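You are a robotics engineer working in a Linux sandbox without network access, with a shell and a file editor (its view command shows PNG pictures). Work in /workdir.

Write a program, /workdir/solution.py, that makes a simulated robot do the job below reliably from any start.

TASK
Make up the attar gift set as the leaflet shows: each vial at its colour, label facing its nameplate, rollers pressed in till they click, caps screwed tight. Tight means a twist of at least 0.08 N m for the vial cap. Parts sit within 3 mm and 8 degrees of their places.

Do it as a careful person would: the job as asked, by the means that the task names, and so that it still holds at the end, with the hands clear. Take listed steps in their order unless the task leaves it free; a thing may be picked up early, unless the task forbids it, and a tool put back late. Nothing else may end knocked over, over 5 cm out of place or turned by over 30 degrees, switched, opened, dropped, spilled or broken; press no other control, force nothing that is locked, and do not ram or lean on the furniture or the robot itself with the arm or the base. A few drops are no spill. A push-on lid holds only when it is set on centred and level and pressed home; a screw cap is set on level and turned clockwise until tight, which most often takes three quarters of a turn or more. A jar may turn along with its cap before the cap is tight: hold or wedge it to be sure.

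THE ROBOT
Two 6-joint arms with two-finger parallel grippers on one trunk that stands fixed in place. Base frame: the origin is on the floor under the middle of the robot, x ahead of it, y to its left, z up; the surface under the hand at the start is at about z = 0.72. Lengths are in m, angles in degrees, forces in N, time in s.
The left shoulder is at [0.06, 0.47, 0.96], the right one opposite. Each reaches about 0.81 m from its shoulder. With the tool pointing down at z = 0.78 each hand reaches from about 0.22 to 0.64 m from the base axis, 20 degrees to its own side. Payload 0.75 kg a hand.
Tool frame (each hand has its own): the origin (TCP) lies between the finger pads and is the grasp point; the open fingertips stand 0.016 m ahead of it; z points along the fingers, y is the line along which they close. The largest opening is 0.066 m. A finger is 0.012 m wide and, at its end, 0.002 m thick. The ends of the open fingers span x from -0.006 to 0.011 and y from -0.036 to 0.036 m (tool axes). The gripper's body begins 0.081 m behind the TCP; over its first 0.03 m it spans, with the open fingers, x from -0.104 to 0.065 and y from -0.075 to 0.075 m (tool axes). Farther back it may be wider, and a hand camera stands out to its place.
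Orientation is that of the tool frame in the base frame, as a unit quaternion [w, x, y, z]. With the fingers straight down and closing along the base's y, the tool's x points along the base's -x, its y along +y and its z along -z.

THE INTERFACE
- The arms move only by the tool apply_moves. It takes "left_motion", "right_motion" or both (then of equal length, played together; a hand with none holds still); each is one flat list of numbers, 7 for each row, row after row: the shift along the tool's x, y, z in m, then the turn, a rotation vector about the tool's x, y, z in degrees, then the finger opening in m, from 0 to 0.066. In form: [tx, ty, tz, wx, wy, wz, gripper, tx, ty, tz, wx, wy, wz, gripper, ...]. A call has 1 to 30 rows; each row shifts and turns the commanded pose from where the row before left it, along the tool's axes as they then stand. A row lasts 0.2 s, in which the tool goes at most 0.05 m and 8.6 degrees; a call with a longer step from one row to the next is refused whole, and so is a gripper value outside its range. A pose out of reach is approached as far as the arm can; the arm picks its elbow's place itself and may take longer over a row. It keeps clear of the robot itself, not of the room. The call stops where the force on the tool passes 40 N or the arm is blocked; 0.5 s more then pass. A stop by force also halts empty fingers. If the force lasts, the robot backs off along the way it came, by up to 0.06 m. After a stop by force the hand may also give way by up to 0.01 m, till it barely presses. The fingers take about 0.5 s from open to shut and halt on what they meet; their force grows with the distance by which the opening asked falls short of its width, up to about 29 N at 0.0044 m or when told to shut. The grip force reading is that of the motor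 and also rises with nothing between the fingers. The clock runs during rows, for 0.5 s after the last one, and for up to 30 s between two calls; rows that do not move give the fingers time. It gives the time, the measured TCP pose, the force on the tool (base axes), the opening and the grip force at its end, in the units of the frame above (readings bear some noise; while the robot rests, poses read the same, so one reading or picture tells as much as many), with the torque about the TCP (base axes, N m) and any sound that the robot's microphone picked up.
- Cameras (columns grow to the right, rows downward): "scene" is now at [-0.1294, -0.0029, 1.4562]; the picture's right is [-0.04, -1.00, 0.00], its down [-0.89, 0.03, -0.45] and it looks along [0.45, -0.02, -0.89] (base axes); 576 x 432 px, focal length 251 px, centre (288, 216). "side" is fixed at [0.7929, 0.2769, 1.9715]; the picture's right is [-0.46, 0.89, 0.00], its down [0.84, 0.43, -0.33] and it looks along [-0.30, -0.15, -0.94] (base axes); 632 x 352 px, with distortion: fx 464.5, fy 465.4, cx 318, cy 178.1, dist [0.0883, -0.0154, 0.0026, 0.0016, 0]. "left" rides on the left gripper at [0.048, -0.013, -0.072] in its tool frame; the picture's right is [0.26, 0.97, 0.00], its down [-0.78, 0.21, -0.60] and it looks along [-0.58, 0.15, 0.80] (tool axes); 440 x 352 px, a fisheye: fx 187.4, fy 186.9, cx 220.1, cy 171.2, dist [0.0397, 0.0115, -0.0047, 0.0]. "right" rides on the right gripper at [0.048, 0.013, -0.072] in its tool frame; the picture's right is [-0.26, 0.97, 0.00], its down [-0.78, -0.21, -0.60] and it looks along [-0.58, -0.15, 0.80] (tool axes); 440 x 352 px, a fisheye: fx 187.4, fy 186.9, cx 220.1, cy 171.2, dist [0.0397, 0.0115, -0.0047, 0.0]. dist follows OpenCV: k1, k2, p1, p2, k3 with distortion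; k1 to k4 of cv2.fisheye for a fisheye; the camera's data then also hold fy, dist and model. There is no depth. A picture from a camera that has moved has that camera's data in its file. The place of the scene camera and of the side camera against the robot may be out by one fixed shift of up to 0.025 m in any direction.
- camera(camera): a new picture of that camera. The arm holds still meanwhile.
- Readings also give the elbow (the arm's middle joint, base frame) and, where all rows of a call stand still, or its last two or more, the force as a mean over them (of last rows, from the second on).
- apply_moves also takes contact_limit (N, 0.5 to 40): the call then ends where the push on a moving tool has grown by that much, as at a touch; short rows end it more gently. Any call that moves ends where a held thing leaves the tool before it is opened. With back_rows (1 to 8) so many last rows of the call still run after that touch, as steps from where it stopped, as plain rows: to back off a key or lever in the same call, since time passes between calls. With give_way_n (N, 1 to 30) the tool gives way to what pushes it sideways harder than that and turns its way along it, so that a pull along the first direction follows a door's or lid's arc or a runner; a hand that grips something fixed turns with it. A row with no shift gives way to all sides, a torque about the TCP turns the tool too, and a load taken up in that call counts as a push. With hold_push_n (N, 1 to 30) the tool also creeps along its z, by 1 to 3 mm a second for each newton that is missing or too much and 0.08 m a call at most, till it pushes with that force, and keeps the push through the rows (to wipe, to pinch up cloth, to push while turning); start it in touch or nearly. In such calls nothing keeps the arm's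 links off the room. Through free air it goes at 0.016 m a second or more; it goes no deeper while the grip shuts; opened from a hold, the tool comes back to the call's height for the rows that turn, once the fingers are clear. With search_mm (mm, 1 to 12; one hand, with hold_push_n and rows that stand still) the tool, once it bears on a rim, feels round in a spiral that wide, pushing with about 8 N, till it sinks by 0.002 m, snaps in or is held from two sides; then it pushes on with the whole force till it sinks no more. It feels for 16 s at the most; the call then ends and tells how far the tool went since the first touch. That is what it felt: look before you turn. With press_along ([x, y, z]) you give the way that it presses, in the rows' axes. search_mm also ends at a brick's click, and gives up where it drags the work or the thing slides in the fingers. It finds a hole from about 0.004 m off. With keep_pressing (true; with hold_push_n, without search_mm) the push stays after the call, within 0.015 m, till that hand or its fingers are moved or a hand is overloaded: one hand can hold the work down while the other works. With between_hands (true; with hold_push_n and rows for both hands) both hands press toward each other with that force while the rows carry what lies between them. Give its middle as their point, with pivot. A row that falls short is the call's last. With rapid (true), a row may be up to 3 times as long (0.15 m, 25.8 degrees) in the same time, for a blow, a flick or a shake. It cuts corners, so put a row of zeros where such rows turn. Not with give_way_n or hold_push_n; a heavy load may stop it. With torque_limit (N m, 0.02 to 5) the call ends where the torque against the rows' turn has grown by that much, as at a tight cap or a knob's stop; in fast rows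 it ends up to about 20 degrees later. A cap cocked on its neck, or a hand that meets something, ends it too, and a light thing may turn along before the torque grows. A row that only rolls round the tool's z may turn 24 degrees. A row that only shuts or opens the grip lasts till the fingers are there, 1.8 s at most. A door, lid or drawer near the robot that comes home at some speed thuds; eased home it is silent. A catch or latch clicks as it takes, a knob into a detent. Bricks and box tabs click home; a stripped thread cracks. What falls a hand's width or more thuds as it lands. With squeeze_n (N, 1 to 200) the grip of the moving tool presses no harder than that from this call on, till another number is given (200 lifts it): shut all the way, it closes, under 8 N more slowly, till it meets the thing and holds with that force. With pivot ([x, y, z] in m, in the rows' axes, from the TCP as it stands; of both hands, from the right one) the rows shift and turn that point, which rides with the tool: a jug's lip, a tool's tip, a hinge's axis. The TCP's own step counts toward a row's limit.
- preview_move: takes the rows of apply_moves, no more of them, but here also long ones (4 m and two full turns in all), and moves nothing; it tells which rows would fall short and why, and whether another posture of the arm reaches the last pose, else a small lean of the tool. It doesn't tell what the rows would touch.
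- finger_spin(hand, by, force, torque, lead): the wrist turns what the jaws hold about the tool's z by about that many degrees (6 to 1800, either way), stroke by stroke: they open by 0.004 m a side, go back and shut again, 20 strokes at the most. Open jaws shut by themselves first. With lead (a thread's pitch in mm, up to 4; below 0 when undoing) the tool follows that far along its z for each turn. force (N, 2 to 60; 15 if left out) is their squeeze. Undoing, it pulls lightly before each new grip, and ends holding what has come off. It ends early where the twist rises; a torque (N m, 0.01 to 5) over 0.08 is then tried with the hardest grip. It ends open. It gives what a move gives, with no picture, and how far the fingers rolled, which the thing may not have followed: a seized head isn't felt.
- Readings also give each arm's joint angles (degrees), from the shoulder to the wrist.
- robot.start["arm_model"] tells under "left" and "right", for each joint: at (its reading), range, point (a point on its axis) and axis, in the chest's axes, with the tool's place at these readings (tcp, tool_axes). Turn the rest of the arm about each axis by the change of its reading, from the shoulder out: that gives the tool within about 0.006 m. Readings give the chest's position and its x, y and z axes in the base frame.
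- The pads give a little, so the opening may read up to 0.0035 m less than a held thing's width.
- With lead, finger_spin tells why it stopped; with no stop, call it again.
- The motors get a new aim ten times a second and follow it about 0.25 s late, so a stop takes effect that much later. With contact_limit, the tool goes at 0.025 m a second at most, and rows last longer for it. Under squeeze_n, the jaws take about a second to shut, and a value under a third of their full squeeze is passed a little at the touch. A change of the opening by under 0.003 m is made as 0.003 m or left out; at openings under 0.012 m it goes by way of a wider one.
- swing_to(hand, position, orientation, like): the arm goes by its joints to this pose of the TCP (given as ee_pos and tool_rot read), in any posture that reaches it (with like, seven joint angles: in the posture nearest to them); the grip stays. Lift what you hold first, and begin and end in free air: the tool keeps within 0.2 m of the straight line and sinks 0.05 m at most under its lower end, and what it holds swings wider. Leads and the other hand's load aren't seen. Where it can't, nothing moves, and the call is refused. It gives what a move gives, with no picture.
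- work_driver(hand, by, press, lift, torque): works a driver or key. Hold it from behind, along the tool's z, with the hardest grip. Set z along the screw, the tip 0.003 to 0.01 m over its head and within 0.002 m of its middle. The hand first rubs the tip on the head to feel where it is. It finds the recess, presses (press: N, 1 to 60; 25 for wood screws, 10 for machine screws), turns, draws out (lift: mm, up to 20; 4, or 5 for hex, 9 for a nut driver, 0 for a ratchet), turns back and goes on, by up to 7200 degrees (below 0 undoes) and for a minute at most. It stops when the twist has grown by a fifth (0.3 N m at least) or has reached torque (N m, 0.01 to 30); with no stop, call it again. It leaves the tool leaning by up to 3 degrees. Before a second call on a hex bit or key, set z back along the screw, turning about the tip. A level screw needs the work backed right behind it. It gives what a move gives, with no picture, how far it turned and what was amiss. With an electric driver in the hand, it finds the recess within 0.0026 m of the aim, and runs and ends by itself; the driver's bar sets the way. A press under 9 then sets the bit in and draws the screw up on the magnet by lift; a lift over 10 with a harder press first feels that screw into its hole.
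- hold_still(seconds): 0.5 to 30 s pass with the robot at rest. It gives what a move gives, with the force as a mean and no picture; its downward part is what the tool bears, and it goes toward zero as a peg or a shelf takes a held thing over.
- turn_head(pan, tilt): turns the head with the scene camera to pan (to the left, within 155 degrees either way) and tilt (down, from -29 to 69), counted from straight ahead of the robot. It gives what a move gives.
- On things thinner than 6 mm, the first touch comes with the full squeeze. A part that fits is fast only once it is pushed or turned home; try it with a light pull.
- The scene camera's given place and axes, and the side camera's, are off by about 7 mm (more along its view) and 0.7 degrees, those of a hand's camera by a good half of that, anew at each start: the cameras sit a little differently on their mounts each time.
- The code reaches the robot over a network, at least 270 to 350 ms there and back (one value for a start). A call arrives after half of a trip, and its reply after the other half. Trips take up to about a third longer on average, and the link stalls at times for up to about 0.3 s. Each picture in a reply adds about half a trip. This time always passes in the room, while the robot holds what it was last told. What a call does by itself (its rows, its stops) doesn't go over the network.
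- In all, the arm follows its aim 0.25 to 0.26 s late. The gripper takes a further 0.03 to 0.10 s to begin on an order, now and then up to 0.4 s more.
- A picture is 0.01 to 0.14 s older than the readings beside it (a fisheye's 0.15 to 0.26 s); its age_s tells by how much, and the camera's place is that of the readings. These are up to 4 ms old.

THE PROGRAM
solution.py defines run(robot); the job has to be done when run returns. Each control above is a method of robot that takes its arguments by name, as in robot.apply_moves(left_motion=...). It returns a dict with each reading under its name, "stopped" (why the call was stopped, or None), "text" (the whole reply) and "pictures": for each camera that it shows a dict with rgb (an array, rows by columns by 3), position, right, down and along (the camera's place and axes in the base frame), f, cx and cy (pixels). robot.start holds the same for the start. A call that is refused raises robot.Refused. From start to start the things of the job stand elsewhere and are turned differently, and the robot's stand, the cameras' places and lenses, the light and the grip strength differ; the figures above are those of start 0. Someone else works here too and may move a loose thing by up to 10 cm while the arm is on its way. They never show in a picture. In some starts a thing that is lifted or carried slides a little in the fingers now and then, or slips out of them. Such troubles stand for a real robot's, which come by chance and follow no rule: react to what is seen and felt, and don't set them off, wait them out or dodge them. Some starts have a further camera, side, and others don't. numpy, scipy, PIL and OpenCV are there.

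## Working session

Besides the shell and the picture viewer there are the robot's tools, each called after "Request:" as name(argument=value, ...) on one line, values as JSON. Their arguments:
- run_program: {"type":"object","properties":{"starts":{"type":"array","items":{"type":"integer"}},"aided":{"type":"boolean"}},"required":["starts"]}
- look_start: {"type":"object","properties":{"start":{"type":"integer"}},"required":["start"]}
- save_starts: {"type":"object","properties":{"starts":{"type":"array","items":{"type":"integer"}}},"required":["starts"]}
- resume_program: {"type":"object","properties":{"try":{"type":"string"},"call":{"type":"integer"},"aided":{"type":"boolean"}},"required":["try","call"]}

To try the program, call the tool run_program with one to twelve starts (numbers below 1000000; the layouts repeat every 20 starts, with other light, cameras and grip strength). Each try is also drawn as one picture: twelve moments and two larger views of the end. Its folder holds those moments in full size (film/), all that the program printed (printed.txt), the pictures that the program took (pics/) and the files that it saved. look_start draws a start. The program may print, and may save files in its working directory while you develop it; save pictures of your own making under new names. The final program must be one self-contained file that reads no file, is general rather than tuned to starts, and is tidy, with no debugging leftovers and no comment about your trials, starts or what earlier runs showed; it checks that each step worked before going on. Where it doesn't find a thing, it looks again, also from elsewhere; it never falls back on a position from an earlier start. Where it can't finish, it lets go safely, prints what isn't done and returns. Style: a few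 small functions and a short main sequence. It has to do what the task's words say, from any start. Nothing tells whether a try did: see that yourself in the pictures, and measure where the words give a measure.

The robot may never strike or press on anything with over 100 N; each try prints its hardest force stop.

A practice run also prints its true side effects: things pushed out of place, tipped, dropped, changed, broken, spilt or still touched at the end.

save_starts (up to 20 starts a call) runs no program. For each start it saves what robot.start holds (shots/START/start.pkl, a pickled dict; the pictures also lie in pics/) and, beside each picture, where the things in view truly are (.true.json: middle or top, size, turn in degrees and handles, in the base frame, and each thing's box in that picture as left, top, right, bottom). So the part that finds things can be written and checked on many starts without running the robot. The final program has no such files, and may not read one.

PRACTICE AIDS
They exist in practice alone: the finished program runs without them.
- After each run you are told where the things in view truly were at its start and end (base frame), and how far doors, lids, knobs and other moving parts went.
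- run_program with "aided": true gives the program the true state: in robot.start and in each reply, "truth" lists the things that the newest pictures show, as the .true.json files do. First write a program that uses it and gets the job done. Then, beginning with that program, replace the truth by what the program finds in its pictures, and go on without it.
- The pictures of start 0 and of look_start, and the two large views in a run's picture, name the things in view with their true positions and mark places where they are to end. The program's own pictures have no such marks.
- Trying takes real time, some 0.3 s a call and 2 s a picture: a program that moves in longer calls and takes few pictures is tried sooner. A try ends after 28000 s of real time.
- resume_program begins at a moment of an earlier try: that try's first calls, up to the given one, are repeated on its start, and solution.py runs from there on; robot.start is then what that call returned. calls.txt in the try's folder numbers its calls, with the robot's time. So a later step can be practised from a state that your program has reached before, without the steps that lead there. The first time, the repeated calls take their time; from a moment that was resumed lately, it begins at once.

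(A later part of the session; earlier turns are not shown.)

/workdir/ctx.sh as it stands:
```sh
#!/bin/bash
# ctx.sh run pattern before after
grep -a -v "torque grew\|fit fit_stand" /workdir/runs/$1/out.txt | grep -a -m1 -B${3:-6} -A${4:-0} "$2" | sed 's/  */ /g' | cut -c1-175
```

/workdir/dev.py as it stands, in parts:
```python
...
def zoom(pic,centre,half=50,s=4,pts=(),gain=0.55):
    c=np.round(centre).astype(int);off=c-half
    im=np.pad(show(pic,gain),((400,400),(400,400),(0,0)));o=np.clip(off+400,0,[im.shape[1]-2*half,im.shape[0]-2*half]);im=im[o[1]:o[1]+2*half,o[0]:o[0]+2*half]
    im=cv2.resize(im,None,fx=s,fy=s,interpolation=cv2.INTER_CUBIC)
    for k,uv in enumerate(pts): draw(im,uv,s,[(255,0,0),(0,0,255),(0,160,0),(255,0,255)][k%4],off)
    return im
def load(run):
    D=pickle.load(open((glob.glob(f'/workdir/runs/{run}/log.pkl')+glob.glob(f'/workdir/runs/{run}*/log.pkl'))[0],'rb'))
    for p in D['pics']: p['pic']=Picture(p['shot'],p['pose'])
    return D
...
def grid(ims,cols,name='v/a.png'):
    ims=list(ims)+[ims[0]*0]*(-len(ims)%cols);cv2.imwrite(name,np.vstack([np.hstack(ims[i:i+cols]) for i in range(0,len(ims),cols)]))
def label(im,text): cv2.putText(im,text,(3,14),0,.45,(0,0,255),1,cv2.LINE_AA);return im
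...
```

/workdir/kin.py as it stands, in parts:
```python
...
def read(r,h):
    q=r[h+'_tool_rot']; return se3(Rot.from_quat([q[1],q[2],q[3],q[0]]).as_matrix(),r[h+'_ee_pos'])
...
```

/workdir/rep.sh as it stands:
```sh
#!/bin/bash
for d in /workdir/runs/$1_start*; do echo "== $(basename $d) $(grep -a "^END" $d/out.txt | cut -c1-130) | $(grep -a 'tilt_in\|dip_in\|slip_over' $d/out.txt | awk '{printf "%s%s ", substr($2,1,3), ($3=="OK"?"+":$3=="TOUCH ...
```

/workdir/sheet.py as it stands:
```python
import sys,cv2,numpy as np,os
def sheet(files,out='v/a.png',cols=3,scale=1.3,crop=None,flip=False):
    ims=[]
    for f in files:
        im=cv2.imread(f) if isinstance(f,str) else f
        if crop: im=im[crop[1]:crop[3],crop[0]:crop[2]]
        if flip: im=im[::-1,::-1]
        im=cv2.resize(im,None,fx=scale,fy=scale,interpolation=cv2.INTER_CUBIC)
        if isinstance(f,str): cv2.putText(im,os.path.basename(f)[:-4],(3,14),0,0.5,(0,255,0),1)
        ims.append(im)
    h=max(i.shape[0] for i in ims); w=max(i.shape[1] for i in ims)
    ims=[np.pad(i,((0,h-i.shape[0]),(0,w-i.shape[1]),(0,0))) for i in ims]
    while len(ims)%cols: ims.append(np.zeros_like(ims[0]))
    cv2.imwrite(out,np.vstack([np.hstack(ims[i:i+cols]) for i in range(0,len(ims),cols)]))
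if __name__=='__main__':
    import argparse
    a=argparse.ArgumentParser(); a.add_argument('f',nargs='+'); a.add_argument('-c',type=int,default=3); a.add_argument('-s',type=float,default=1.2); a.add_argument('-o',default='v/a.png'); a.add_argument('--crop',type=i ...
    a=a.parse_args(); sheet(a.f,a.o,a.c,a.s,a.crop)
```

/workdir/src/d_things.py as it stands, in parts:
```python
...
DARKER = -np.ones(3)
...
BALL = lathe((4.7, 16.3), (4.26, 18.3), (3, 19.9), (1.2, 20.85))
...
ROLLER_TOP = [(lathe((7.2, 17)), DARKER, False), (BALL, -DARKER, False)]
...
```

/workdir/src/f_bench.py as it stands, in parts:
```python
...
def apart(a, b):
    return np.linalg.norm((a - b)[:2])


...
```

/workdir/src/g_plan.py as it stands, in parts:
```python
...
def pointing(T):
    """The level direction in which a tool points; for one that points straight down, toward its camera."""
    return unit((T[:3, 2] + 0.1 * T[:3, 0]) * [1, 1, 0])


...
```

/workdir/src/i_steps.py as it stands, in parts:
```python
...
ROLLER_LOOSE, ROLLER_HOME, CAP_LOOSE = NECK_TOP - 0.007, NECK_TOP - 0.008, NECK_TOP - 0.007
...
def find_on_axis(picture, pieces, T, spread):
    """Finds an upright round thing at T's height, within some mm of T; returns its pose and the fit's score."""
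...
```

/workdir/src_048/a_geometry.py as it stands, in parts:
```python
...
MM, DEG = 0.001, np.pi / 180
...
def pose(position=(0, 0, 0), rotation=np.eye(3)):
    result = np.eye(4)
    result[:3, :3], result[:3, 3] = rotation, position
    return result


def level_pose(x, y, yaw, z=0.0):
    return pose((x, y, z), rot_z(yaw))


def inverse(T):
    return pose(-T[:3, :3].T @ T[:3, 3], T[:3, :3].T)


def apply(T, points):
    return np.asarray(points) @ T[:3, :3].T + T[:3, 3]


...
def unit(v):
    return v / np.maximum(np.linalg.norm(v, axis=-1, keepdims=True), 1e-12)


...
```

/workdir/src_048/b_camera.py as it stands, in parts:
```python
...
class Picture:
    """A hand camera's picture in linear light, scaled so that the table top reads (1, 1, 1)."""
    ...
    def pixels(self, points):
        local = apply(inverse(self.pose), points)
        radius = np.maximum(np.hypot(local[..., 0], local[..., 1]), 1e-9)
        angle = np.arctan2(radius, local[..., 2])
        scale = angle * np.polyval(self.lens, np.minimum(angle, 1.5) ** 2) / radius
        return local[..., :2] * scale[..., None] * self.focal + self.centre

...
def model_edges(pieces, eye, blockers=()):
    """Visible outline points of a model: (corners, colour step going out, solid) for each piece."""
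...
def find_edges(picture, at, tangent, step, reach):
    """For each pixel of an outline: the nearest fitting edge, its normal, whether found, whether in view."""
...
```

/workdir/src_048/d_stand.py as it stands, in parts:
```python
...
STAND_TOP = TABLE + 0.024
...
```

Request:
run_program(starts=[70,71,72,73,74,75,76,77,78,79], aided=true)

```text
start 70: the program ran to its end; ended at 1835 s after 855 calls; force stops 0; side effects: none; picture: runs/050_start70/film.png
truly, at the start (base frame, m): attar gift stand middle [0.54, -0.06, 0.732], turned 81.0 degrees; rose attar vial middle [0.412, -0.18, 0.75], turned 143.0 degrees; jasmine attar vial middle [0.475, -0.19, 0.75], turned -48.0 degrees; khus attar vial middle [0.459, -0.086, 0.75], turned -53.0 degrees; roller plug middle [0.299, 0.292, 0.727], turned 50.0 degrees; vial cap middle [0.282, 0.013, 0.731], turned -89.0 degrees; roller plug middle [0.408, 0.138, 0.727], turned -16.0 degrees; vial cap middle [0.363, 0.212, 0.731], turned -74.0 degrees; roller plug middle [0.464, 0.145, 0.727], turned -158.0 degrees; vial cap middle [0.427, 0.362, 0.731], turned -95.0 degrees; leaflet middle [0.767, 0.114, 0.853], turned -94.0 degrees
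truly, at the end (base frame, m): attar gift stand middle [0.362, -0.028, 0.732], turned 82.0 degrees; rose attar vial middle [0.354, -0.083, 0.758], turned 80.0 degrees; jasmine attar vial middle [0.362, -0.028, 0.758], turned 79.0 degrees; khus attar vial middle [0.37, 0.028, 0.758], turned 82.0 degrees; roller plug middle [0.354, -0.083, 0.791], turned -64.0 degrees; vial cap middle [0.37, 0.028, 0.791], turned -137.0 degrees; roller plug middle [0.362, -0.028, 0.791], turned 33.0 degrees; vial cap middle [0.362, -0.028, 0.792], turned -110.0 degrees; roller plug middle [0.37, 0.028, 0.791], turned 51.0 degrees; vial cap middle [0.354, -0.083, 0.792], turned -112.0 degrees; new dial middle [0.49, -0.44, 0.727], turned -90.0 degrees; knurled dome nut middle [0.42, -0.69, 0.784], turned -90.0 degrees; minute hand middle [0.439, -0.69, 0.774], turned -90.0 degrees; hour hand middle [0.432, -0.69, 0.765], turned -90.0 degrees; knurled ring nut middle [0.42, -0.69, 0.757], turned -90.0 degrees; stained dial middle [0.42, -0.69, 0.757], turned -90.0 degrees
91, 791, 792, 792]
[5, 5, 5] troubles 1

start 71: the program ran to its end; ended at 2241 s after 1139 calls; force stops 0; side effects: none; picture: runs/050_start71/film.png
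truly, at the start (base frame, m): attar gift stand middle [0.459, 0.023, 0.732], turned 139.0 degrees; rose attar vial middle [0.354, -0.336, 0.75], turned 138.0 degrees; jasmine attar vial middle [0.524, -0.311, 0.75], turned 30.0 degrees; khus attar vial middle [0.403, -0.157, 0.75], turned -52.0 degrees; roller plug middle [0.31, 0.184, 0.727], turned -55.0 degrees; vial cap middle [0.278, 0.105, 0.731], turned -16.0 degrees; roller plug middle [0.312, 0.299, 0.727], turned 95.0 degrees; vial cap middle [0.329, 0.105, 0.731], turned 104.0 degrees; roller plug middle [0.377, 0.211, 0.727], turned -24.0 degrees; vial cap middle [0.326, 0.253, 0.731], turned 179.0 degrees
truly, at the end (base frame, m): attar gift stand middle [0.338, -0.016, 0.732], turned 149.0 degrees; rose attar vial middle [0.386, -0.045, 0.758], turned 148.0 degrees; jasmine attar vial middle [0.338, -0.016, 0.758], turned 146.0 degrees; khus attar vial middle [0.29, 0.013, 0.758], turned 148.0 degrees; vial cap middle [0.386, -0.045, 0.791], turned -5.0 degrees; vial cap middle [0.338, -0.016, 0.791], turned -108.0 degrees; vial cap middle [0.29, 0.013, 0.791], turned -97.0 degrees; new dial middle [0.49, -0.49, 0.727], turned -90.0 degrees; knurled dome nut middle [0.42, -0.74, 0.784], turned -90.0 degrees; minute hand middle [0.44, -0.74, 0.774], turned -90.0 degrees; hour hand middle [0.432, -0.74, 0.765], turned -90.0 degrees; knurled ring nut middle [0.42, -0.74, 0.757], turned -90.0 degrees; stained dial middle [0.42, -0.74, 0.757], turned -90.0 degrees; onyx clock case middle [0.414, -0.74, 0.752], turned -90.0 degrees
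58, 791, 791, 791]
[5, 5, 5] troubles 4

start 72: the program ran to its end; ended at 1789 s after 837 calls; force stops 0; side effects: none; picture: runs/050_start72/film.png
truly, at the start (base frame, m): attar gift stand middle [0.503, 0.042, 0.732], turned 12.0 degrees; rose attar vial middle [0.454, -0.263, 0.75], turned -41.0 degrees; jasmine attar vial middle [0.496, -0.193, 0.75], turned 44.0 degrees; khus attar vial middle [0.491, -0.141, 0.75], turned 99.0 degrees; roller plug middle [0.267, 0.223, 0.727], turned 15.0 degrees; vial cap middle [0.308, 0.089, 0.731], turned 110.0 degrees; roller plug middle [0.361, -0.073, 0.727], turned -90.0 degrees; vial cap middle [0.328, 0.177, 0.731], turned -16.0 degrees; roller plug middle [0.487, 0.347, 0.727], turned 135.0 degrees; vial cap middle [0.342, 0.301, 0.731], turned 118.0 degrees
truly, at the end (base frame, m): attar gift stand middle [0.337, 0.007, 0.732], turned 43.0 degrees; rose attar vial middle [0.296, -0.031, 0.758], turned 41.0 degrees; jasmine attar vial middle [0.337, 0.007, 0.758], turned 41.0 degrees; khus attar vial middle [0.378, 0.046, 0.758], turned 40.0 degrees; roller plug middle [0.337, 0.007, 0.791], turned 32.0 degrees; vial cap middle [0.296, -0.031, 0.791], turned -102.0 degrees; roller plug middle [0.296, -0.031, 0.791], turned -6.0 degrees; vial cap middle [0.337, 0.007, 0.791], turned -134.0 degrees; roller plug middle [0.378, 0.046, 0.791], turned 38.0 degrees; vial cap middle [0.378, 0.046, 0.792], turned -136.0 degrees; new dial middle [0.49, -0.49, 0.727], turned -90.0 degrees; knurled dome nut middle [0.42, -0.74, 0.784], turned -90.0 degrees; minute hand middle [0.44, -0.74, 0.774], turned -90.0 degrees; hour hand middle [0.432, -0.74, 0.765], turned -90.0 degrees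; knurled ring nut middle [0.42, -0.74, 0.757], turned -90.0 degrees; stained dial middle [0.42, -0.74, 0.757], turned -90.0 degrees
91, 791, 791, 792]
[5, 5, 5] troubles 0

start 73: the program ran to its end; ended at 2507 s after 1273 calls; force stops 0; side effects: none; picture: runs/050_start73/film.png
truly, at the start (base frame, m): attar gift stand middle [0.413, -0.001, 0.732], turned -167.0 degrees; rose attar vial middle [0.359, -0.269, 0.75], turned 7.0 degrees; jasmine attar vial middle [0.545, -0.209, 0.75], turned 0.0 degrees; khus attar vial middle [0.35, -0.098, 0.75], turned -162.0 degrees; roller plug middle [0.433, 0.116, 0.727], turned 94.0 degrees; vial cap middle [0.383, 0.106, 0.731], turned -161.0 degrees; roller plug middle [0.321, 0.169, 0.727], turned 69.0 degrees; vial cap middle [0.275, 0.068, 0.731], turned -84.0 degrees; roller plug middle [0.392, 0.365, 0.727], turned 28.0 degrees; vial cap middle [0.325, 0.275, 0.731], turned 131.0 degrees
truly, at the end (base frame, m): attar gift stand middle [0.378, -0.033, 0.732], turned 148.0 degrees; rose attar vial middle [0.426, -0.063, 0.758], turned 145.0 degrees; jasmine attar vial middle [0.378, -0.033, 0.758], turned 148.0 degrees; khus attar vial middle [0.331, -0.003, 0.758], turned 146.0 degrees; vial cap middle [0.426, -0.063, 0.791], turned -110.0 degrees; vial cap middle [0.378, -0.033, 0.792], turned 155.0 degrees; vial cap middle [0.331, -0.003, 0.791], turned -155.0 degrees; new dial middle [0.49, -0.49, 0.727], turned -90.0 degrees; knurled dome nut middle [0.42, -0.74, 0.784], turned -90.0 degrees; minute hand middle [0.439, -0.74, 0.774], turned -90.0 degrees; hour hand middle [0.432, -0.74, 0.765], turned -90.0 degrees; knurled ring nut middle [0.42, -0.74, 0.757],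 turned -90.0 degrees; stained dial middle [0.42, -0.74, 0.757], turned -90.0 degrees; onyx clock case middle [0.414, -0.74, 0.752], turned -90.0 degrees
91, 791, 791, 792]
[5, 5, 5] troubles 4

start 74: the program ran to its end; ended at 1905 s after 900 calls; force stops 0; side effects: none; picture: runs/050_start74/film.png
truly, at the start (base frame, m): attar gift stand middle [0.387, 0.004, 0.732], turned 127.0 degrees; rose attar vial middle [0.469, -0.292, 0.75], turned 138.0 degrees; jasmine attar vial middle [0.342, -0.163, 0.75], turned -25.0 degrees; khus attar vial middle [0.35, -0.258, 0.75], turned 105.0 degrees; roller plug middle [0.303, 0.159, 0.727], turned 158.0 degrees; vial cap middle [0.431, 0.14, 0.731], turned -178.0 degrees; roller plug middle [0.629, 0.086, 0.727], turned 4.0 degrees; vial cap middle [0.365, 0.173, 0.731], turned 11.0 degrees; roller plug middle [0.552, 0.26, 0.727], turned 147.0 degrees; vial cap middle [0.326, 0.232, 0.731], turned -71.0 degrees
truly, at the end (base frame, m): attar gift stand middle [0.335, -0.007, 0.732], turned 123.0 degrees; rose attar vial middle [0.365, -0.054, 0.758], turned 123.0 degrees; jasmine attar vial middle [0.335, -0.007, 0.758], turned 122.0 degrees; khus attar vial middle [0.304, 0.04, 0.758], turned 122.0 degrees; vial cap middle [0.335, -0.007, 0.791], turned -148.0 degrees; vial cap middle [0.304, 0.04, 0.791], turned -88.0 degrees; vial cap middle [0.365, -0.054, 0.791], turned -129.0 degrees; new dial middle [0.49, -0.49, 0.727], turned -90.0 degrees; knurled dome nut middle [0.42, -0.74, 0.784], turned -90.0 degrees; minute hand middle [0.439, -0.74, 0.774], turned -90.0 degrees; hour hand middle [0.432, -0.74, 0.765], turned -90.0 degrees; knurled ring nut middle [0.42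, -0.74, 0.757], turned -90.0 degrees; stained dial middle [0.42, -0.74, 0.757], turned -90.0 degrees; onyx clock case middle [0.414, -0.74, 0.752], turned -90.0 degrees
91, 791, 791, 791]
[5, 5, 5] troubles 1

start 75: the program ran to its end; ended at 1732 s after 858 calls; force stops 0; side effects: none; picture: runs/050_start75/film.png
truly, at the start (base frame, m): attar gift stand middle [0.435, -0.016, 0.732], turned -107.0 degrees; rose attar vial middle [0.406, -0.177, 0.75], turned 78.0 degrees; jasmine attar vial middle [0.567, -0.165, 0.75], turned 180.0 degrees; khus attar vial middle [0.343, -0.15, 0.75], turned -39.0 degrees; vial cap middle [0.374, 0.176, 0.731], turned -53.0 degrees; roller plug middle [0.537, 0.164, 0.727], turned 57.0 degrees; vial cap middle [0.372, 0.346, 0.731], turned -3.0 degrees; roller plug middle [0.561, 0.089, 0.727], turned 19.0 degrees; vial cap middle [0.465, 0.327, 0.731], turned -81.0 degrees
truly, at the end (base frame, m): attar gift stand middle [0.335, -0.029, 0.732], turned -91.0 degrees; rose attar vial middle [0.336, 0.027, 0.758], turned -94.0 degrees; jasmine attar vial middle [0.334, -0.029, 0.758], turned -93.0 degrees; khus attar vial middle [0.333, -0.085, 0.758], turned -92.0 degrees; vial cap middle [0.334, -0.029, 0.792], turned -72.0 degrees; vial cap middle [0.333, -0.085, 0.791], turned 177.0 degrees; roller plug middle [0.336, 0.027, 0.791], turned -4.0 degrees; vial cap middle [0.336, 0.027, 0.791], turned -151.0 degrees; new dial middle [0.54, -0.44, 0.727], turned -90.0 degrees; knurled dome nut middle [0.47, -0.69, 0.784], turned -90.0 degrees; minute hand middle [0.49, -0.69, 0.774], turned -90.0 degrees; hour hand middle [0.482, -0.69, 0.765], turned -90.0 degrees; knurled ring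 nut middle [0.47, -0.69, 0.757], turned -90.0 degrees; stained dial middle [0.47, -0.69, 0.757], turned -90.0 degrees; onyx clock case middle [0.464, -0.69, 0.752], turned -90.0 degrees
91, 791, 791, 792]
[5, 5, 5] troubles 0

start 76: the program ran to its end; ended at 2099 s after 990 calls; force stops 0; side effects: none; picture: runs/050_start76/film.png
truly, at the start (base frame, m): attar gift stand middle [0.447, 0.012, 0.732], turned -91.0 degrees; rose attar vial middle [0.481, -0.28, 0.75], turned -7.0 degrees; jasmine attar vial middle [0.558, -0.109, 0.75], turned -43.0 degrees; khus attar vial middle [0.431, -0.141, 0.75], turned 34.0 degrees; roller plug middle [0.37, -0.059, 0.727], turned 133.0 degrees; vial cap middle [0.338, 0.062, 0.731], turned 37.0 degrees; roller plug middle [0.606, 0.377, 0.727], turned 158.0 degrees; vial cap middle [0.421, 0.152, 0.731], turned 148.0 degrees; roller plug middle [0.524, 0.056, 0.727], turned 137.0 degrees; vial cap middle [0.436, 0.306, 0.731], turned 31.0 degrees
truly, at the end (base frame, m): attar gift stand middle [0.296, -0.078, 0.732], turned -91.0 degrees; rose attar vial middle [0.297, -0.022, 0.758], turned -93.0 degrees; jasmine attar vial middle [0.296, -0.078, 0.758], turned -91.0 degrees; khus attar vial middle [0.295, -0.134, 0.758], turned -94.0 degrees; vial cap middle [0.295, -0.134, 0.791], turned -139.0 degrees; vial cap middle [0.297, -0.022, 0.792], turned -136.0 degrees; vial cap middle [0.296, -0.078, 0.791], turned -91.0 degrees; new dial middle [0.49, -0.49, 0.727], turned -90.0 degrees; knurled dome nut middle [0.42, -0.74, 0.784], turned -90.0 degrees; minute hand middle [0.439, -0.74, 0.774], turned -90.0 degrees; hour hand middle [0.432, -0.74, 0.765], turned -90.0 degrees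; knurled ring nut middle [0.42, -0.74, 0.757], turned -90.0 degrees; stained dial middle [0.42, -0.74, 0.757], turned -90.0 degrees; onyx clock case middle [0.414, -0.74, 0.752], turned -90.0 degrees
91, 791, 791, 792]
[5, 5, 5] troubles 0

start 77: the program ran to its end; ended at 1975 s after 936 calls; force stops 0; side effects: none; picture: runs/050_start77/film.png
truly, at the start (base frame, m): attar gift stand middle [0.47, -0.026, 0.732], turned -1.0 degrees; rose attar vial middle [0.562, -0.288, 0.75], turned 98.0 degrees; jasmine attar vial middle [0.601, -0.16, 0.75], turned -107.0 degrees; khus attar vial middle [0.308, -0.116, 0.75], turned 76.0 degrees; roller plug middle [0.462, 0.28, 0.727], turned 106.0 degrees; vial cap middle [0.491, 0.154, 0.731], turned 74.0 degrees; roller plug middle [0.502, 0.304, 0.727], turned 64.0 degrees; vial cap middle [0.356, 0.257, 0.731], turned 111.0 degrees; roller plug middle [0.335, 0.303, 0.727], turned 19.0 degrees; vial cap middle [0.411, 0.192, 0.731], turned 72.0 degrees
truly, at the end (base frame, m): attar gift stand middle [0.367, -0.012, 0.732], turned 86.0 degrees; rose attar vial middle [0.364, -0.068, 0.758], turned 85.0 degrees; jasmine attar vial middle [0.368, -0.012, 0.758], turned 86.0 degrees; khus attar vial middle [0.372, 0.043, 0.758], turned 86.0 degrees; vial cap middle [0.368, -0.012, 0.791], turned -138.0 degrees; vial cap middle [0.372, 0.043, 0.792], turned -141.0 degrees; vial cap middle [0.364, -0.068, 0.791], turned -100.0 degrees; new dial middle [0.54, -0.49, 0.727], turned -90.0 degrees; knurled dome nut middle [0.47, -0.74, 0.784], turned -90.0 degrees; minute hand middle [0.49, -0.74, 0.774], turned -90.0 degrees; hour hand middle [0.482, -0.74, 0.765], turned -90.0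 degrees; knurled ring nut middle [0.47, -0.74, 0.757], turned -90.0 degrees; stained dial middle [0.47, -0.74, 0.757], turned -90.0 degrees; onyx clock case middle [0.464, -0.74, 0.752], turned -90.0 degrees
91, 791, 791, 792]
[5, 5, 5] troubles 1

start 78: the program ran to its end; ended at 2001 s after 928 calls; force stops 0; side effects: none; picture: runs/050_start78/film.png
truly, at the start (base frame, m): attar gift stand middle [0.518, 0.027, 0.732], turned -17.0 degrees; rose attar vial middle [0.377, -0.265, 0.75], turned 137.0 degrees; jasmine attar vial middle [0.512, -0.179, 0.75], turned -121.0 degrees; khus attar vial middle [0.434, -0.071, 0.75], turned -127.0 degrees; roller plug middle [0.392, 0.2, 0.727], turned 152.0 degrees; vial cap middle [0.344, 0.171, 0.731], turned 100.0 degrees; roller plug middle [0.386, 0.142, 0.727], turned 53.0 degrees; vial cap middle [0.618, 0.17, 0.731], turned 144.0 degrees; roller plug middle [0.351, 0.222, 0.727], turned -127.0 degrees; vial cap middle [0.4, 0.349, 0.731], turned 62.0 degrees
truly, at the end (base frame, m): attar gift stand middle [0.365, -0.011, 0.732], turned 69.0 degrees; rose attar vial middle [0.345, -0.063, 0.758], turned 66.0 degrees; jasmine attar vial middle [0.366, -0.011, 0.758], turned 69.0 degrees; khus attar vial middle [0.385, 0.041, 0.758], turned 71.0 degrees; vial cap middle [0.385, 0.041, 0.791], turned -176.0 degrees; vial cap middle [0.345, -0.063, 0.791], turned -141.0 degrees; vial cap middle [0.366, -0.011, 0.791], turned -126.0 degrees; new dial middle [0.54, -0.49, 0.727], turned -90.0 degrees; knurled dome nut middle [0.47, -0.74, 0.784], turned -90.0 degrees; minute hand middle [0.49, -0.74, 0.774], turned -90.0 degrees; hour hand middle [0.482, -0.74, 0.765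], turned -90.0 degrees; knurled ring nut middle [0.47, -0.74, 0.757], turned -90.0 degrees; stained dial middle [0.47, -0.74, 0.757], turned -90.0 degrees; onyx clock case middle [0.464, -0.74, 0.752], turned -90.0 degrees
58, 791, 791, 791]
[5, 5, 5] troubles 1

start 79: the program ran to its end; ended at 2317 s after 1109 calls; force stops 0; side effects: none; picture: runs/050_start79/film.png
truly, at the start (base frame, m): attar gift stand middle [0.418, -0.053, 0.732], turned 172.0 degrees; rose attar vial middle [0.384, -0.253, 0.75], turned -148.0 degrees; jasmine attar vial middle [0.585, -0.068, 0.75], turned -6.0 degrees; khus attar vial middle [0.302, -0.146, 0.75], turned 120.0 degrees; roller plug middle [0.281, 0.174, 0.727], turned -141.0 degrees; vial cap middle [0.395, 0.112, 0.731], turned -23.0 degrees; roller plug middle [0.441, 0.055, 0.727], turned -49.0 degrees; vial cap middle [0.395, 0.202, 0.731], turned 172.0 degrees; roller plug middle [0.565, 0.308, 0.727], turned -165.0 degrees; vial cap middle [0.411, 0.268, 0.731], turned -87.0 degrees
truly, at the end (base frame, m): attar gift stand middle [0.346, -0.022, 0.732], turned 157.0 degrees; rose attar vial middle [0.397, -0.043, 0.758], turned 156.0 degrees; jasmine attar vial middle [0.345, -0.022, 0.758], turned 157.0 degrees; khus attar vial middle [0.294, 0.0, 0.758], turned 154.0 degrees; vial cap middle [0.397, -0.043, 0.792], turned -110.0 degrees; roller plug middle [0.345, -0.022, 0.791], turned 89.0 degrees; vial cap middle [0.294, 0.0, 0.792], turned 109.0 degrees; vial cap middle [0.345, -0.022, 0.792], turned -95.0 degrees; new dial middle [0.49, -0.49, 0.727], turned -90.0 degrees; knurled dome nut middle [0.42, -0.74, 0.784], turned -90.0 degrees; minute hand middle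 [0.439, -0.74, 0.774], turned -90.0 degrees; hour hand middle [0.432, -0.74, 0.765], turned -90.0 degrees; knurled ring nut middle [0.42, -0.74, 0.757], turned -90.0 degrees; stained dial middle [0.42, -0.74, 0.757], turned -90.0 degrees; onyx clock case middle [0.414, -0.74, 0.752], turned -90.0 degrees
91, 792, 792, 792]
[5, 5, 5] troubles 3
```

```bash
cd /workdir && ./rep.sh 050 | sed 's/ z \[.*\] |/ |/; s/| turns.*//' | cut -c1-200; for d in runs/050_start*; do grep -a 'turned n' $d/out.txt | awk '{printf "%s ", $3}'; echo; done
```

```text
== 050_start70 END [5, 5, 5] troubles 1 yaws [-2, -3, 0] | ros+ khu+ jas+ rol. rol+ rol. rol+ rol. rol- rol+ cap+ cap+ cap+ 
TROUBLE n150 the arm was stopped on its way
== 050_start71 END [5, 5, 5] troubles 4 yaws [-1, -3, -1] | ros+ jas+ khu- khu+ rol. rol+ rol. rol+ rol. rol+ cap+ cap+ cap+ 
TROUBLE n468 the stand is not where it was seen
TROUBLE n522 the stand is not where it was seen
TROUBLE n577 the stand is not where it was seen
TROUBLE n1063 the stand is not where it was seen
== 050_start72 END [5, 5, 5] troubles 0 yaws [-2, -2, -3] | ros+ jas+ khu+ rol. rol+ rol. rol- rol+ rol. rol+ cap+ cap+ cap+ 
== 050_start73 END [5, 5, 5] troubles 4 yaws [-3, 0, -2] | ros+ jas+ khu+ rol. rol+ rol. rol+ rol. rol+ cap+ cap+ cap+ 
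TROUBLE n463 no roller clicks into the jasmine vial
TROUBLE n628 no loose roller is in sight
TROUBLE n693 no loose roller is in sight
TROUBLE n936 the cap is not where it was seen
== 050_start74 END [5, 5, 5] troubles 1 yaws [0, -1, -1] | ros+ jas+ khu+ rol. rol+ rol. rol- rol+ rol. rol+ cap+ cap+ cap+ 
TROUBLE n750 the stand is not where it was seen
== 050_start75 END [5, 5, 5] troubles 0 yaws [-3, -2, -1] | ros+ jas+ khu+ rol. rol+ rol. rol- rol- rol+ rol. rol+ cap+ cap+ cap+ 
== 050_start76 END [5, 5, 5] troubles 0 yaws [-2, 0, -3] | ros+ jas+ khu+ rol. rol+ rol. rol- rol- rol- rol+ rol. rol- rol- rol- rol+ cap+ cap+ cap+ 
== 050_start77 END [5, 5, 5] troubles 1 yaws [-1, 0, 0] | ros+ jas+ khu+ rol. rol. rol- rol+ rol. rol- rol+ rol. rol- rol+ cap+ cap+ cap+ 
TROUBLE n267 the stand is not where it was seen
== 050_start78 END [5, 5, 5] troubles 1 yaws [-3, 0, 2] | ros+ jas+ khu+ rol. rol. rol+ rol. rol+ rol. rol+ cap+ cap+ cap+ 
TROUBLE n239 the roller has shifted in the fingers
== 050_start79 END [5, 5, 5] troubles 3 yaws [-1, 0, -3] | ros+ jas+ khu+ rol. rol- rol+ rol. rol- rol- rol+ rol. rol- rol+ cap- cap- cap+ cap+ cap+ 
TROUBLE n649 the stand is not where it was seen
TROUBLE n703 the stand is not where it was seen
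TROUBLE n881 the stand is not where it was seen
149 149 150 149 149 144 14 149 150 149 149 150 150 13 15 150 150 150 150 150 141 2 
149 150 150 150 150 149 2 6 149 150 149 150 150 149 11 9 150 150 150 150 150 148 4 4 
150 149 150 150 150 149 12 16 149 149 150 150 150 149 18 13 150 150 150 150 149 145 22 
149 150 150 149 149 149 3 10 149 149 150 149 149 148 2 7 150 149 149 150 150 139 18 
149 150 150 150 150 149 14 4 150 150 150 150 149 142 7 149 150 149 149 149 145 30 
150 150 150 150 149 148 8 7 150 149 150 149 150 149 13 11 150 150 149 150 149 148 4 4 
150 149 150 150 149 149 9 10 150 150 150 150 149 149 8 2 150 149 149 150 150 149 18 15 
150 149 150 149 149 149 10 7 149 150 149 150 150 149 16 16 150 150 149 149 150 145 8 
149 150 150 149 150 149 9 15 150 149 149 150 150 149 3 5 150 150 150 149 150 149 3 4 
150 150 150 149 149 149 8 6 150 150 150 150 149 141 6 149 150 150 149 149 149 16 14 
```

```bash
cd /workdir && ./ctx.sh 050_start73 "TROUBLE n463" 14 22 | grep -v survey; echo ------; grep -a -B3 TROUBLE runs/050_start71/out.txt | sed 's/  */ /g' | cut -c1-150;  echo ------; grep -a -B2 TROUBLE runs/050_start79/out.txt | sed 's/  */ /g' | cut -c1-150; grep -a -B2 TROUBLE runs/050_start7[47]/out.txt -h | sed 's/  */ /g' | cut -c1-150; cat t69.py; cat dev.py | head -60
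```

```text
 axis n335 neck score 0.81 [0.76 0. ]
 dip_in roller TOUCH n344 calls 8 depth 1.3 ahead 1.7 left 2.6 Fz 8.3
 held roller n347 est [405.63 3.45 824.66] tilt 0 yaw -123 true-est [-1.63 4.55 0.34] tilt 1 yaw 69.0
 fit(1.00 58 moved 0.5) stand n347 est [378.79 -37.91 732. ] tilt 0 yaw 148 true-est [-0.79 4.91 0. ] tilt 0 yaw 148.0
 axis n347 neck score 0.80 [ 0.16 -0. ]
 dip_in roller OK n355 calls 7 depth 5.7 ahead 0.4 left 0.2 Fz 2.3
 released roller n359 est [378.41 -37.58 792.78] tilt 0 yaw -123 true-est [-0.41 4.58 -0.78] tilt 0 yaw 69.0
CHECKPOINT 321 call 360 t 778.1
 fit(0.89 210 moved 1.8) stand n363 est [377.06 -38.19 732. ] tilt 0 yaw 147 true-est [0.94 5.19 0. ] tilt 0 yaw 148.0
 axis n363 roller score 0.48 [0.33 0.74]
 fit(0.87 208 moved 0.3) stand n402 est [377.18 -38.46 732. ] tilt 0 yaw 147 true-est [0.82 5.46 0. ] tilt 0 yaw 148.0
 axis n402 roller score 0.49 [-0.03 0.79]
 fit(0.90 226 moved 0.1) stand n435 est [377.16 -38.51 732. ] tilt 0 yaw 147 true-est [0.84 5.51 0. ] tilt 0 yaw 148.0
 axis n435 roller score 0.49 [-0.73 0.38]
TROUBLE n463 no roller clicks into the jasmine vial
Setback: no roller clicks into the jasmine vial.
 fit(0.88 268 moved 1.1) stand n468 est [379.73 -36.77 732. ] tilt 0 yaw 148 true-est [-1.73 3.77 0. ] tilt 0 yaw 148.0
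 inspected(3, True) roller n536 est [325.11 166.15 726.91] tilt 90 yaw -110 true-est [-4.11 2.85 0.09] tilt 90 yaw 69.0
PLAN roller left final pitch 55 cost 1.4 [0.33 0.18 0.73] [ 0.33 -0.01 0.78] cam z -0.57 0.82
 again 0.80 [ 0.36 2.27 -0.33]
 held roller n548 est [364.32 24.99 818.64] tilt 1 yaw -137 true-est [-0.32 3.01 2.36] tilt 1 yaw 44.0
 fit(1.00 67 moved 0.9) stand n548 est [379.06 -36.23 732. ] tilt 0 yaw 148 true-est [-1.06 3.23 0. ] tilt 0 yaw 148.0
 axis n548 neck score 0.98 [0.12 0.82]
 dip_in roller TOUCH n556 calls 7 depth 0.8 ahead 0.3 left 1.5 Fz 6.6
 held roller n559 est [370.08 26.17 823.07] tilt 1 yaw -137 true-est [-1.08 4.83 0.93] tilt 1 yaw 44.0
 fit(1.00 62 moved 1.2) stand n559 est [378.76 -37.4 732. ] tilt 0 yaw 148 true-est [-0.76 4.4 0. ] tilt 0 yaw 148.0
 axis n559 neck score 0.97 [-0.02 0.27]
 dip_in roller OK n567 calls 7 depth 5.8 ahead 0.2 left 0.5 Fz 3.0
 released roller n571 est [331. -7.13 792.7 ] tilt 0 yaw -137 true-est [-1. 4.13 -0.7 ] tilt 0 yaw 44.0
CHECKPOINT 312 call 572 t 1188.4
 fit(0.91 208 moved 2.0) stand n575 est [376.73 -37.31 732. ] tilt 0 yaw 147 true-est [1.27 4.31 0. ] tilt 0 yaw 148.0
 axis n575 roller score 0.50 [1.24 0.93]
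 fit(0.86 126 moved 2.8) stand n615 est [379.4 -36.43 732. ] tilt 0 yaw 148 true-est [-1.4 3.43 0. ] tilt 0 yaw 148.0
 axis n615 roller score 0.69 [-0.03 0.1 ]
 [626] ['heard: snap']
CHECKPOINT 313 call 628 t 1288.7
------
 again 0.89 [ 0.29 -0.38 0.68]
 held cap n468 est [425.13 1.55 826.84] tilt 1 yaw -115 true-est [ 1.87 -2.55 -0.84] tilt 0 yaw 81.0
 fit(1.00 26 moved 0.6) stand n468 est [349.84 -31.39 732. ] tilt 0 yaw 155 true-est [ 3.16 -0.61 0. ] tilt 0 yaw 154.0
TROUBLE n468 the stand is not where it was seen
--
 again 0.90 [-0.55 0.87 0.74]
 held cap n522 est [390.29 17.83 825.42] tilt 1 yaw -131 true-est [ 2.71 -1.83 -0.42] tilt 1 yaw 63.0
 fit(1.00 28 moved 1.7) stand n522 est [351.72 -30.73 732. ] tilt 0 yaw 154 true-est [ 1.28 -1.27 0. ] tilt 0 yaw 154.0
TROUBLE n522 the stand is not where it was seen
--
 again 0.91 [0.52 0.65 0.59]
 held cap n577 est [341.48 39.71 825.82] tilt 1 yaw -131 true-est [ 3.52 -1.71 0.18] tilt 0 yaw 64.0
 fit(1.00 16 moved 0.6) stand n577 est [351.57 -30.51 732. ] tilt 0 yaw 155 true-est [ 1.43 -1.49 0. ] tilt 0 yaw 154.0
TROUBLE n577 the stand is not where it was seen
--
 axis n1051 cap score 0.81 [1.06 1.43]
 turned n1061 148 before: cap [0.304, -0.007, 0.792] 59.0 0 vial [0.304, -0.007, 0.758] 150.0 stand [0.354, -0.032, 0.732] 153.0 tool [290.66 -12.57 8
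 fit(0.57 70 moved 17.2) stand n1063 est [351.83 -30.71 732. ] tilt 0 yaw 154 true-est [-23.83 16.71 0. ] tilt 0 yaw 151.0
TROUBLE n1063 the stand is not where it was seen
------
 held cap n649 est [379.48 12.67 823.68] tilt 1 yaw -123 true-est [-1.48 3.33 0.32] tilt 1 yaw 46.0
 fit(1.00 13 moved 1.8) stand n649 est [342.58 -39.66 732. ] tilt 0 yaw 162 true-est [-0.58 4.66 0. ] tilt 0 yaw 163.0
TROUBLE n649 the stand is not where it was seen
--
 held cap n703 est [323.21 35.16 826.73] tilt 1 yaw -121 true-est [-1.21 3.84 0.27] tilt 1 yaw 45.0
 fit(1.00 8 moved 5.1) stand n703 est [343.25 -38.38 732. ] tilt 0 yaw 163 true-est [-1.25 3.38 0. ] tilt 0 yaw 163.0
TROUBLE n703 the stand is not where it was seen
--
 held cap n881 est [289.25 48.25 829.02] tilt 1 yaw -93 true-est [-1.25 3.75 0.98] tilt 2 yaw 95.0
 fit(1.00 15 moved 1.3) stand n881 est [344.23 -34.13 732. ] tilt 0 yaw 162 true-est [-1.23 3.13 0. ] tilt 0 yaw 162.0
TROUBLE n881 the stand is not where it was seen
 held cap n750 est [358.34 67.44 833.24] tilt 3 yaw -148 true-est [ 1.66 0.56 -0.24] tilt 2 yaw 38.0
 fit(1.00 25 moved 1.3) stand n750 est [337.81 -10.1 732. ] tilt 0 yaw 123 true-est [1.19 0.1 0. ] tilt 0 yaw 124.0
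TROUBLE n750 the stand is not where it was seen
--
 held roller n267 est [337.73 69.2 823.21] tilt 1 yaw -90 true-est [0.27 1.8 0.79] tilt 3 yaw 78.0
 fit(1.00 29 moved 0.1) stand n267 est [387.22 39.09 732. ] tilt 0 yaw 29 true-est [ 0.78 -0.09 0. ] tilt 0 yaw 28.0
TROUBLE n267 the stand is not where it was seen
from dev import *
ims=[]
for a in sys.argv[1:]:
    run,n=a.split(':');D=load(run);p=[p for p in D['pics'] if p['n']==int(n)][0]
    pic=p['pic']; stand=p['stand']
    hid=[apply(stand@pose((x*MM,0,0)), box((-13, 13), (-13, 13), (0, (45, 58, 70)[s // 2]))) for x,s in zip((-56,0,56),p['stage']) if s]
    K={k.name:k for k in VIALS+[ROLLER,CAP]}
    hid+=[apply(p['tool']@p['held'],1.15*K[p['kind']].hull)] if p['kind'] in K else []
    pieces=[pc for pc,s in zip(STAND,[0,*p['stage'],0,0,0]) if not s]
    f=fit_outline([pic],pieces,stand,(4, 4, 0.5, 0.3, 0.3, 3),(5, 3, 2, 2),hid)
    e,al,st=model_edges(pieces,apply(inverse(f.pose),pic.eye),[apply(inverse(f.pose),b) for b in hid])
    uv=pic.pixels(apply(f.pose,e));tg=unit(pic.pixels(apply(f.pose,e+1e-4*al))-uv)
    edge,nr,found,iv=find_edges(pic,uv,tg,st,2);ok=found&(abs(((edge-uv)*nr).sum(1))<.7)
    ims.append(label(zoom(pic,(uv[iv].min(0)+uv[iv].max(0))/2,120,3,[uv[ok],uv[iv&~found],uv[:0],uv[found&~ok]]),a+' %.2f'%f.score))
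grid(ims,2)
import glob,pickle,sys,os
for _f in sorted(glob.glob('/workdir/src/[a-y]_*.py')): exec(compile(open(_f).read(),_f,'exec'))
from sheet import sheet
np.set_printoptions(precision=2,suppress=True,linewidth=200)
def given_pose(p):
    U,_,V=np.linalg.svd(np.column_stack([p['right'],p['down'],p['along']])); return pose(p['position'],U@V)
def show(pic,gain=0.55): return (np.clip(pic.light*gain,0,1)**(1/2.2)*255).astype(np.uint8)[:,:,::-1].copy()
def draw(im,uv,s,col=(0,0,255),off=(0,0)):
    for u in np.asarray(uv).reshape(-1,2): cv2.circle(im,(int(((u[0]-off[0]+.5)*s-.5)*16),int(((u[1]-off[1]+.5)*s-.5)*16)),14,col,-1,cv2.LINE_AA,4)
def zoom(pic,centre,half=50,s=4,pts=(),gain=0.55):
    c=np.round(centre).astype(int);off=c-half
    im=np.pad(show(pic,gain),((400,400),(400,400),(0,0)));o=np.clip(off+400,0,[im.shape[1]-2*half,im.shape[0]-2*half]);im=im[o[1]:o[1]+2*half,o[0]:o[0]+2*half]
    im=cv2.resize(im,None,fx=s,fy=s,interpolation=cv2.INTER_CUBIC)
    for k,uv in enumerate(pts): draw(im,uv,s,[(255,0,0),(0,0,255),(0,160,0),(255,0,255)][k%4],off)
    return im
def load(run):
    D=pickle.load(open((glob.glob(f'/workdir/runs/{run}/log.pkl')+glob.glob(f'/workdir/runs/{run}*/log.pkl'))[0],'rb'))
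    for p in D['pics']: p['pic']=Picture(p['shot'],p['pose'])
    return D
def raw(p): return p['shot']['rgb'][:,:,::-1].copy()
U6=np.repeat([1e3,57.296],3)
def plane(pic,T,u=(-20,20),v=(-5,65),s=8,gain=.5,grid=5):
    """picture laid on the x-z plane of T (mm), with a grid"""
    U,V=np.meshgrid(np.arange(u[0],u[1],1/s),np.arange(v[1],v[0],-1/s))
    im=lookup(show(pic,gain),pic.pixels(apply(T,np.dstack([U,0*U,V])*MM)),cv2.INTER_CUBIC).copy()
    for a in range(int(np.ceil(u[0]/grid))*grid,u[1],grid):
        for b in range(int(np.ceil(v[0]/grid))*grid,v[1],grid):
            cv2.circle(im,(int((a-u[0])*s),int((v[1]-b)*s)),1 if (a%10 or b%10) else 2,(255,0,0) if a and b else (0,0,255),-1)
    return im
def facing(T,eye):
    e=apply(inverse(T),eye);return T@pose((0,0,0),rot_z(heading(e)+np.pi/2))
def poly_dist(pic,corners,pts):
    """signed pixel distance of pts from a convex piece's outline"""
    ring=silhouette(corners,pic.eye)-pic.eye
    inward=unit(np.cross(ring,np.roll(ring,-1,0)))
    return -(unit(pic.rays(pts))@inward.T).min(1)*pic.focal[0]
def fit_shape(sets,make,p0,psig,sigma=(3,3,.05,.1,.1,5),reaches=(3,2,2,2),view_sigma=0.4):
    """sets: list of (pictures,T). returns params, poses"""
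    p=np.array(p0,float);Ts=[T for _,T in sets];nv=sum(len(s[0]) for s in sets);sh=np.zeros((nv,2))
    for reach in reaches:
        obs=[];M=make(p);v=0
        for k,(pics,_) in enumerate(sets):
            for pic in pics:
                eye=apply(inverse(Ts[k]),pic.eye)
                for m,piece in enumerate(M):
                    pts,al=outline(piece[0],eye);keep=np.ones(len(pts),bool)
                    for o in M:
                        if o is not piece and o[2] and piece[2]: keep&=~covered(pts,o[0],eye,.004)
                    if len(piece)>3: keep&=piece[3](pts,eye)
                    if keep.sum()<2: continue
                    e,n,f,_=find_edges(pic,apply(Ts[k],pts[keep]),al[keep]@Ts[k][:3,:3].T,np.tile(piece[1],(keep.sum(),1)),reach)
                    if f.any(): obs.append((k,v,pic,m,e[f]))
                v+=1
        sg=np.array(sigma)*np.repeat([MM,DEG],3)
        def res(x):
            M=make(x[:len(p)]);TT=[Ts[k]@from_vector(x[len(p)+6*k:][:6]*sg) for k in range(len(sets))];S=x[len(p)+6*len(sets):].reshape(-1,2)
            return np.concatenate([poly_dist(pic,apply(TT[k],M[m][0]),e+S[v]) for k,v,pic,m,e in obs]+[(x[:len(p)]-p0)/psig*.3,x[len(p):len(p)+6*len(sets)]*.3,S.ravel()/view_sigma*.3*3])
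        r=least_squares(res,np.r_[p,np.zeros(6*len(sets)),sh.ravel()],loss='soft_l1',f_scale=.3,max_nfev=12,diff_step=None,x_scale=1.0)
        p=r.x[:len(p)];Ts=[Ts[k]@from_vector(r.x[len(p)+6*k:][:6]*sg) for k in range(len(sets))];sh=r.x[len(p)+6*len(sets):].reshape(-1,2)
        print(p,'med',np.median(abs(r.fun)).round(3),len(r.fun))
```

```bash
cd /workdir && export OMP_NUM_THREADS=1 && cat > t79.py <<'E'
from dev import *
ims=[]
last=None
for a in sys.argv[1:]:
    run,n=a.split(':')
    if run!=last: D=load(run); last=run
    p=[p for p in D['pics'] if p['n']==int(n)][0]; pic=p['pic']; stand=p['stand']
    x=min((-56,0,56),key=lambda x:apart(apply(stand,(x*MM,0,0)),p['tool'][:3,3]))
    best=max((find_on_axis(pic,ROLLER_TOP,stand@pose((x*MM+dx,dy,ROLLER_LOOSE)),1.5) for dx in (0,-.002,.002) for dy in (0,-.002,.002)),key=lambda r:r[1])
    T,score=best
    e,al,st=model_edges(ROLLER_TOP,apply(inverse(T),pic.eye))
    uv=pic.pixels(apply(T,e));tg=unit(pic.pixels(apply(T,e+1e-4*al))-uv)
    edge,nr,found,iv=find_edges(pic,uv,tg,st,2);ok=found&(abs(((edge-uv)*nr).sum(1))<.7)
    ims.append(label(zoom(pic,uv.mean(0),24,6),a[-8:]+' %.2f'%score))
    ims.append(zoom(pic,uv.mean(0),24,6,[uv[ok],uv[iv&~found],uv[:0],uv[found&~ok]]))
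grid(ims,4)
E
python t79.py 050_start73:363 050_start73:402 050_start73:575 050_start73:615; grep -ah "roller score" runs/04[67]*/out.txt runs/050*/out.txt | awk '{print $5}' | sort -n | head -30 | tr '\n' ' '
```

```text
0.47 0.48 0.49 0.49 0.50 0.50 0.57 0.61 0.63 0.65 0.67 0.68 0.69 0.70 0.70 0.72 0.72 0.73 0.73 0.74 0.74 0.76 0.76 0.76 0.76 0.77 0.77 0.78 0.79 0.79 
```

View /workdir/v/a.png

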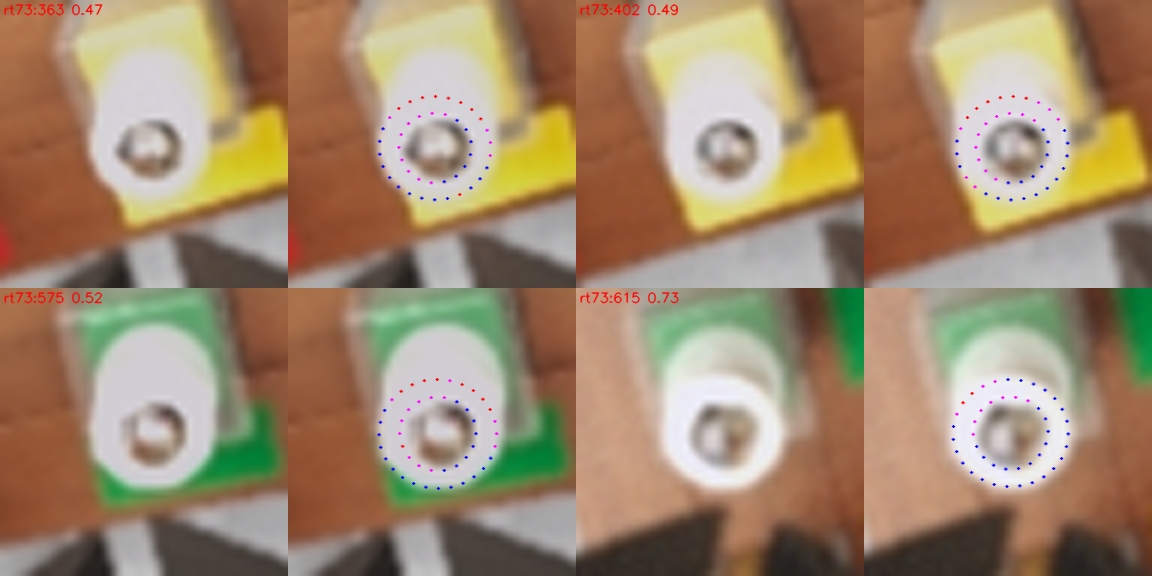

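```bash
cd /workdir && export OMP_NUM_THREADS=1 && cat > t80.py <<'E'
from dev import *
import re
res=[]
for f in sorted(glob.glob('runs/04[7]_*/log.pkl')+glob.glob('runs/050_*/log.pkl')):
    D=pickle.load(open(f,'rb')); txt=open(f.replace('log.pkl','out.txt'),errors='ignore').read()
    for m in re.finditer(r'stand n(\d+) est \[([^\]]*)\] tilt 0 yaw (-?\d+).*\n\s+axis n\d+ roller score ([\d.]+)',txt):
        n=int(m[1]); p=[p for p in D['pics'] if p['n']==n][0]; pic=Picture(p['shot'],p['pose'])
        c=np.array([float(v) for v in m[2].split()])*MM; stand=level_pose(c[0],c[1],int(m[3])*DEG,STAND_TOP)
        cap=p['kind']=='cap'; row=[]
        xs=[x for x,s in zip((-56,0,56),p['stage']) if s==(3 if cap else 2)]
        aim=p['tool'][:3,3]+(0.07*pointing(p['tool']) if cap else 0)
        x=min(xs,key=lambda x:apart(apply(stand,(x*MM,0,0)),aim))
        for k in (1,.96,.92,.88):
            B=(BALL-[0,0,.0163])*k+[0,0,.0163]
            T,s=find_on_axis(pic,[ROLLER_TOP[0],(B,-DARKER,False)],stand@pose((x*MM,0,ROLLER_HOME if cap else ROLLER_LOOSE)),1.5); row.append(s)
        res.append([cap]+row)
res=np.array(res,float)
for c in (0,1):
    r=res[res[:,0]==c][:,1:]; print(c,len(r)); print(np.percentile(r,[0,5,15,50],axis=0))
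E
timeout 550 python t80.py
```

```text
0 66
[[0.44 0.49 0.6  0.59]
 [0.51 0.58 0.67 0.66]
 [0.78 0.82 0.79 0.79]
 [0.91 0.95 0.9  0.84]]
1 62
[[0.61 0.62 0.61 0.63]
 [0.7  0.76 0.75 0.71]
 [0.79 0.81 0.81 0.78]
 [0.88 0.93 0.88 0.83]]
```

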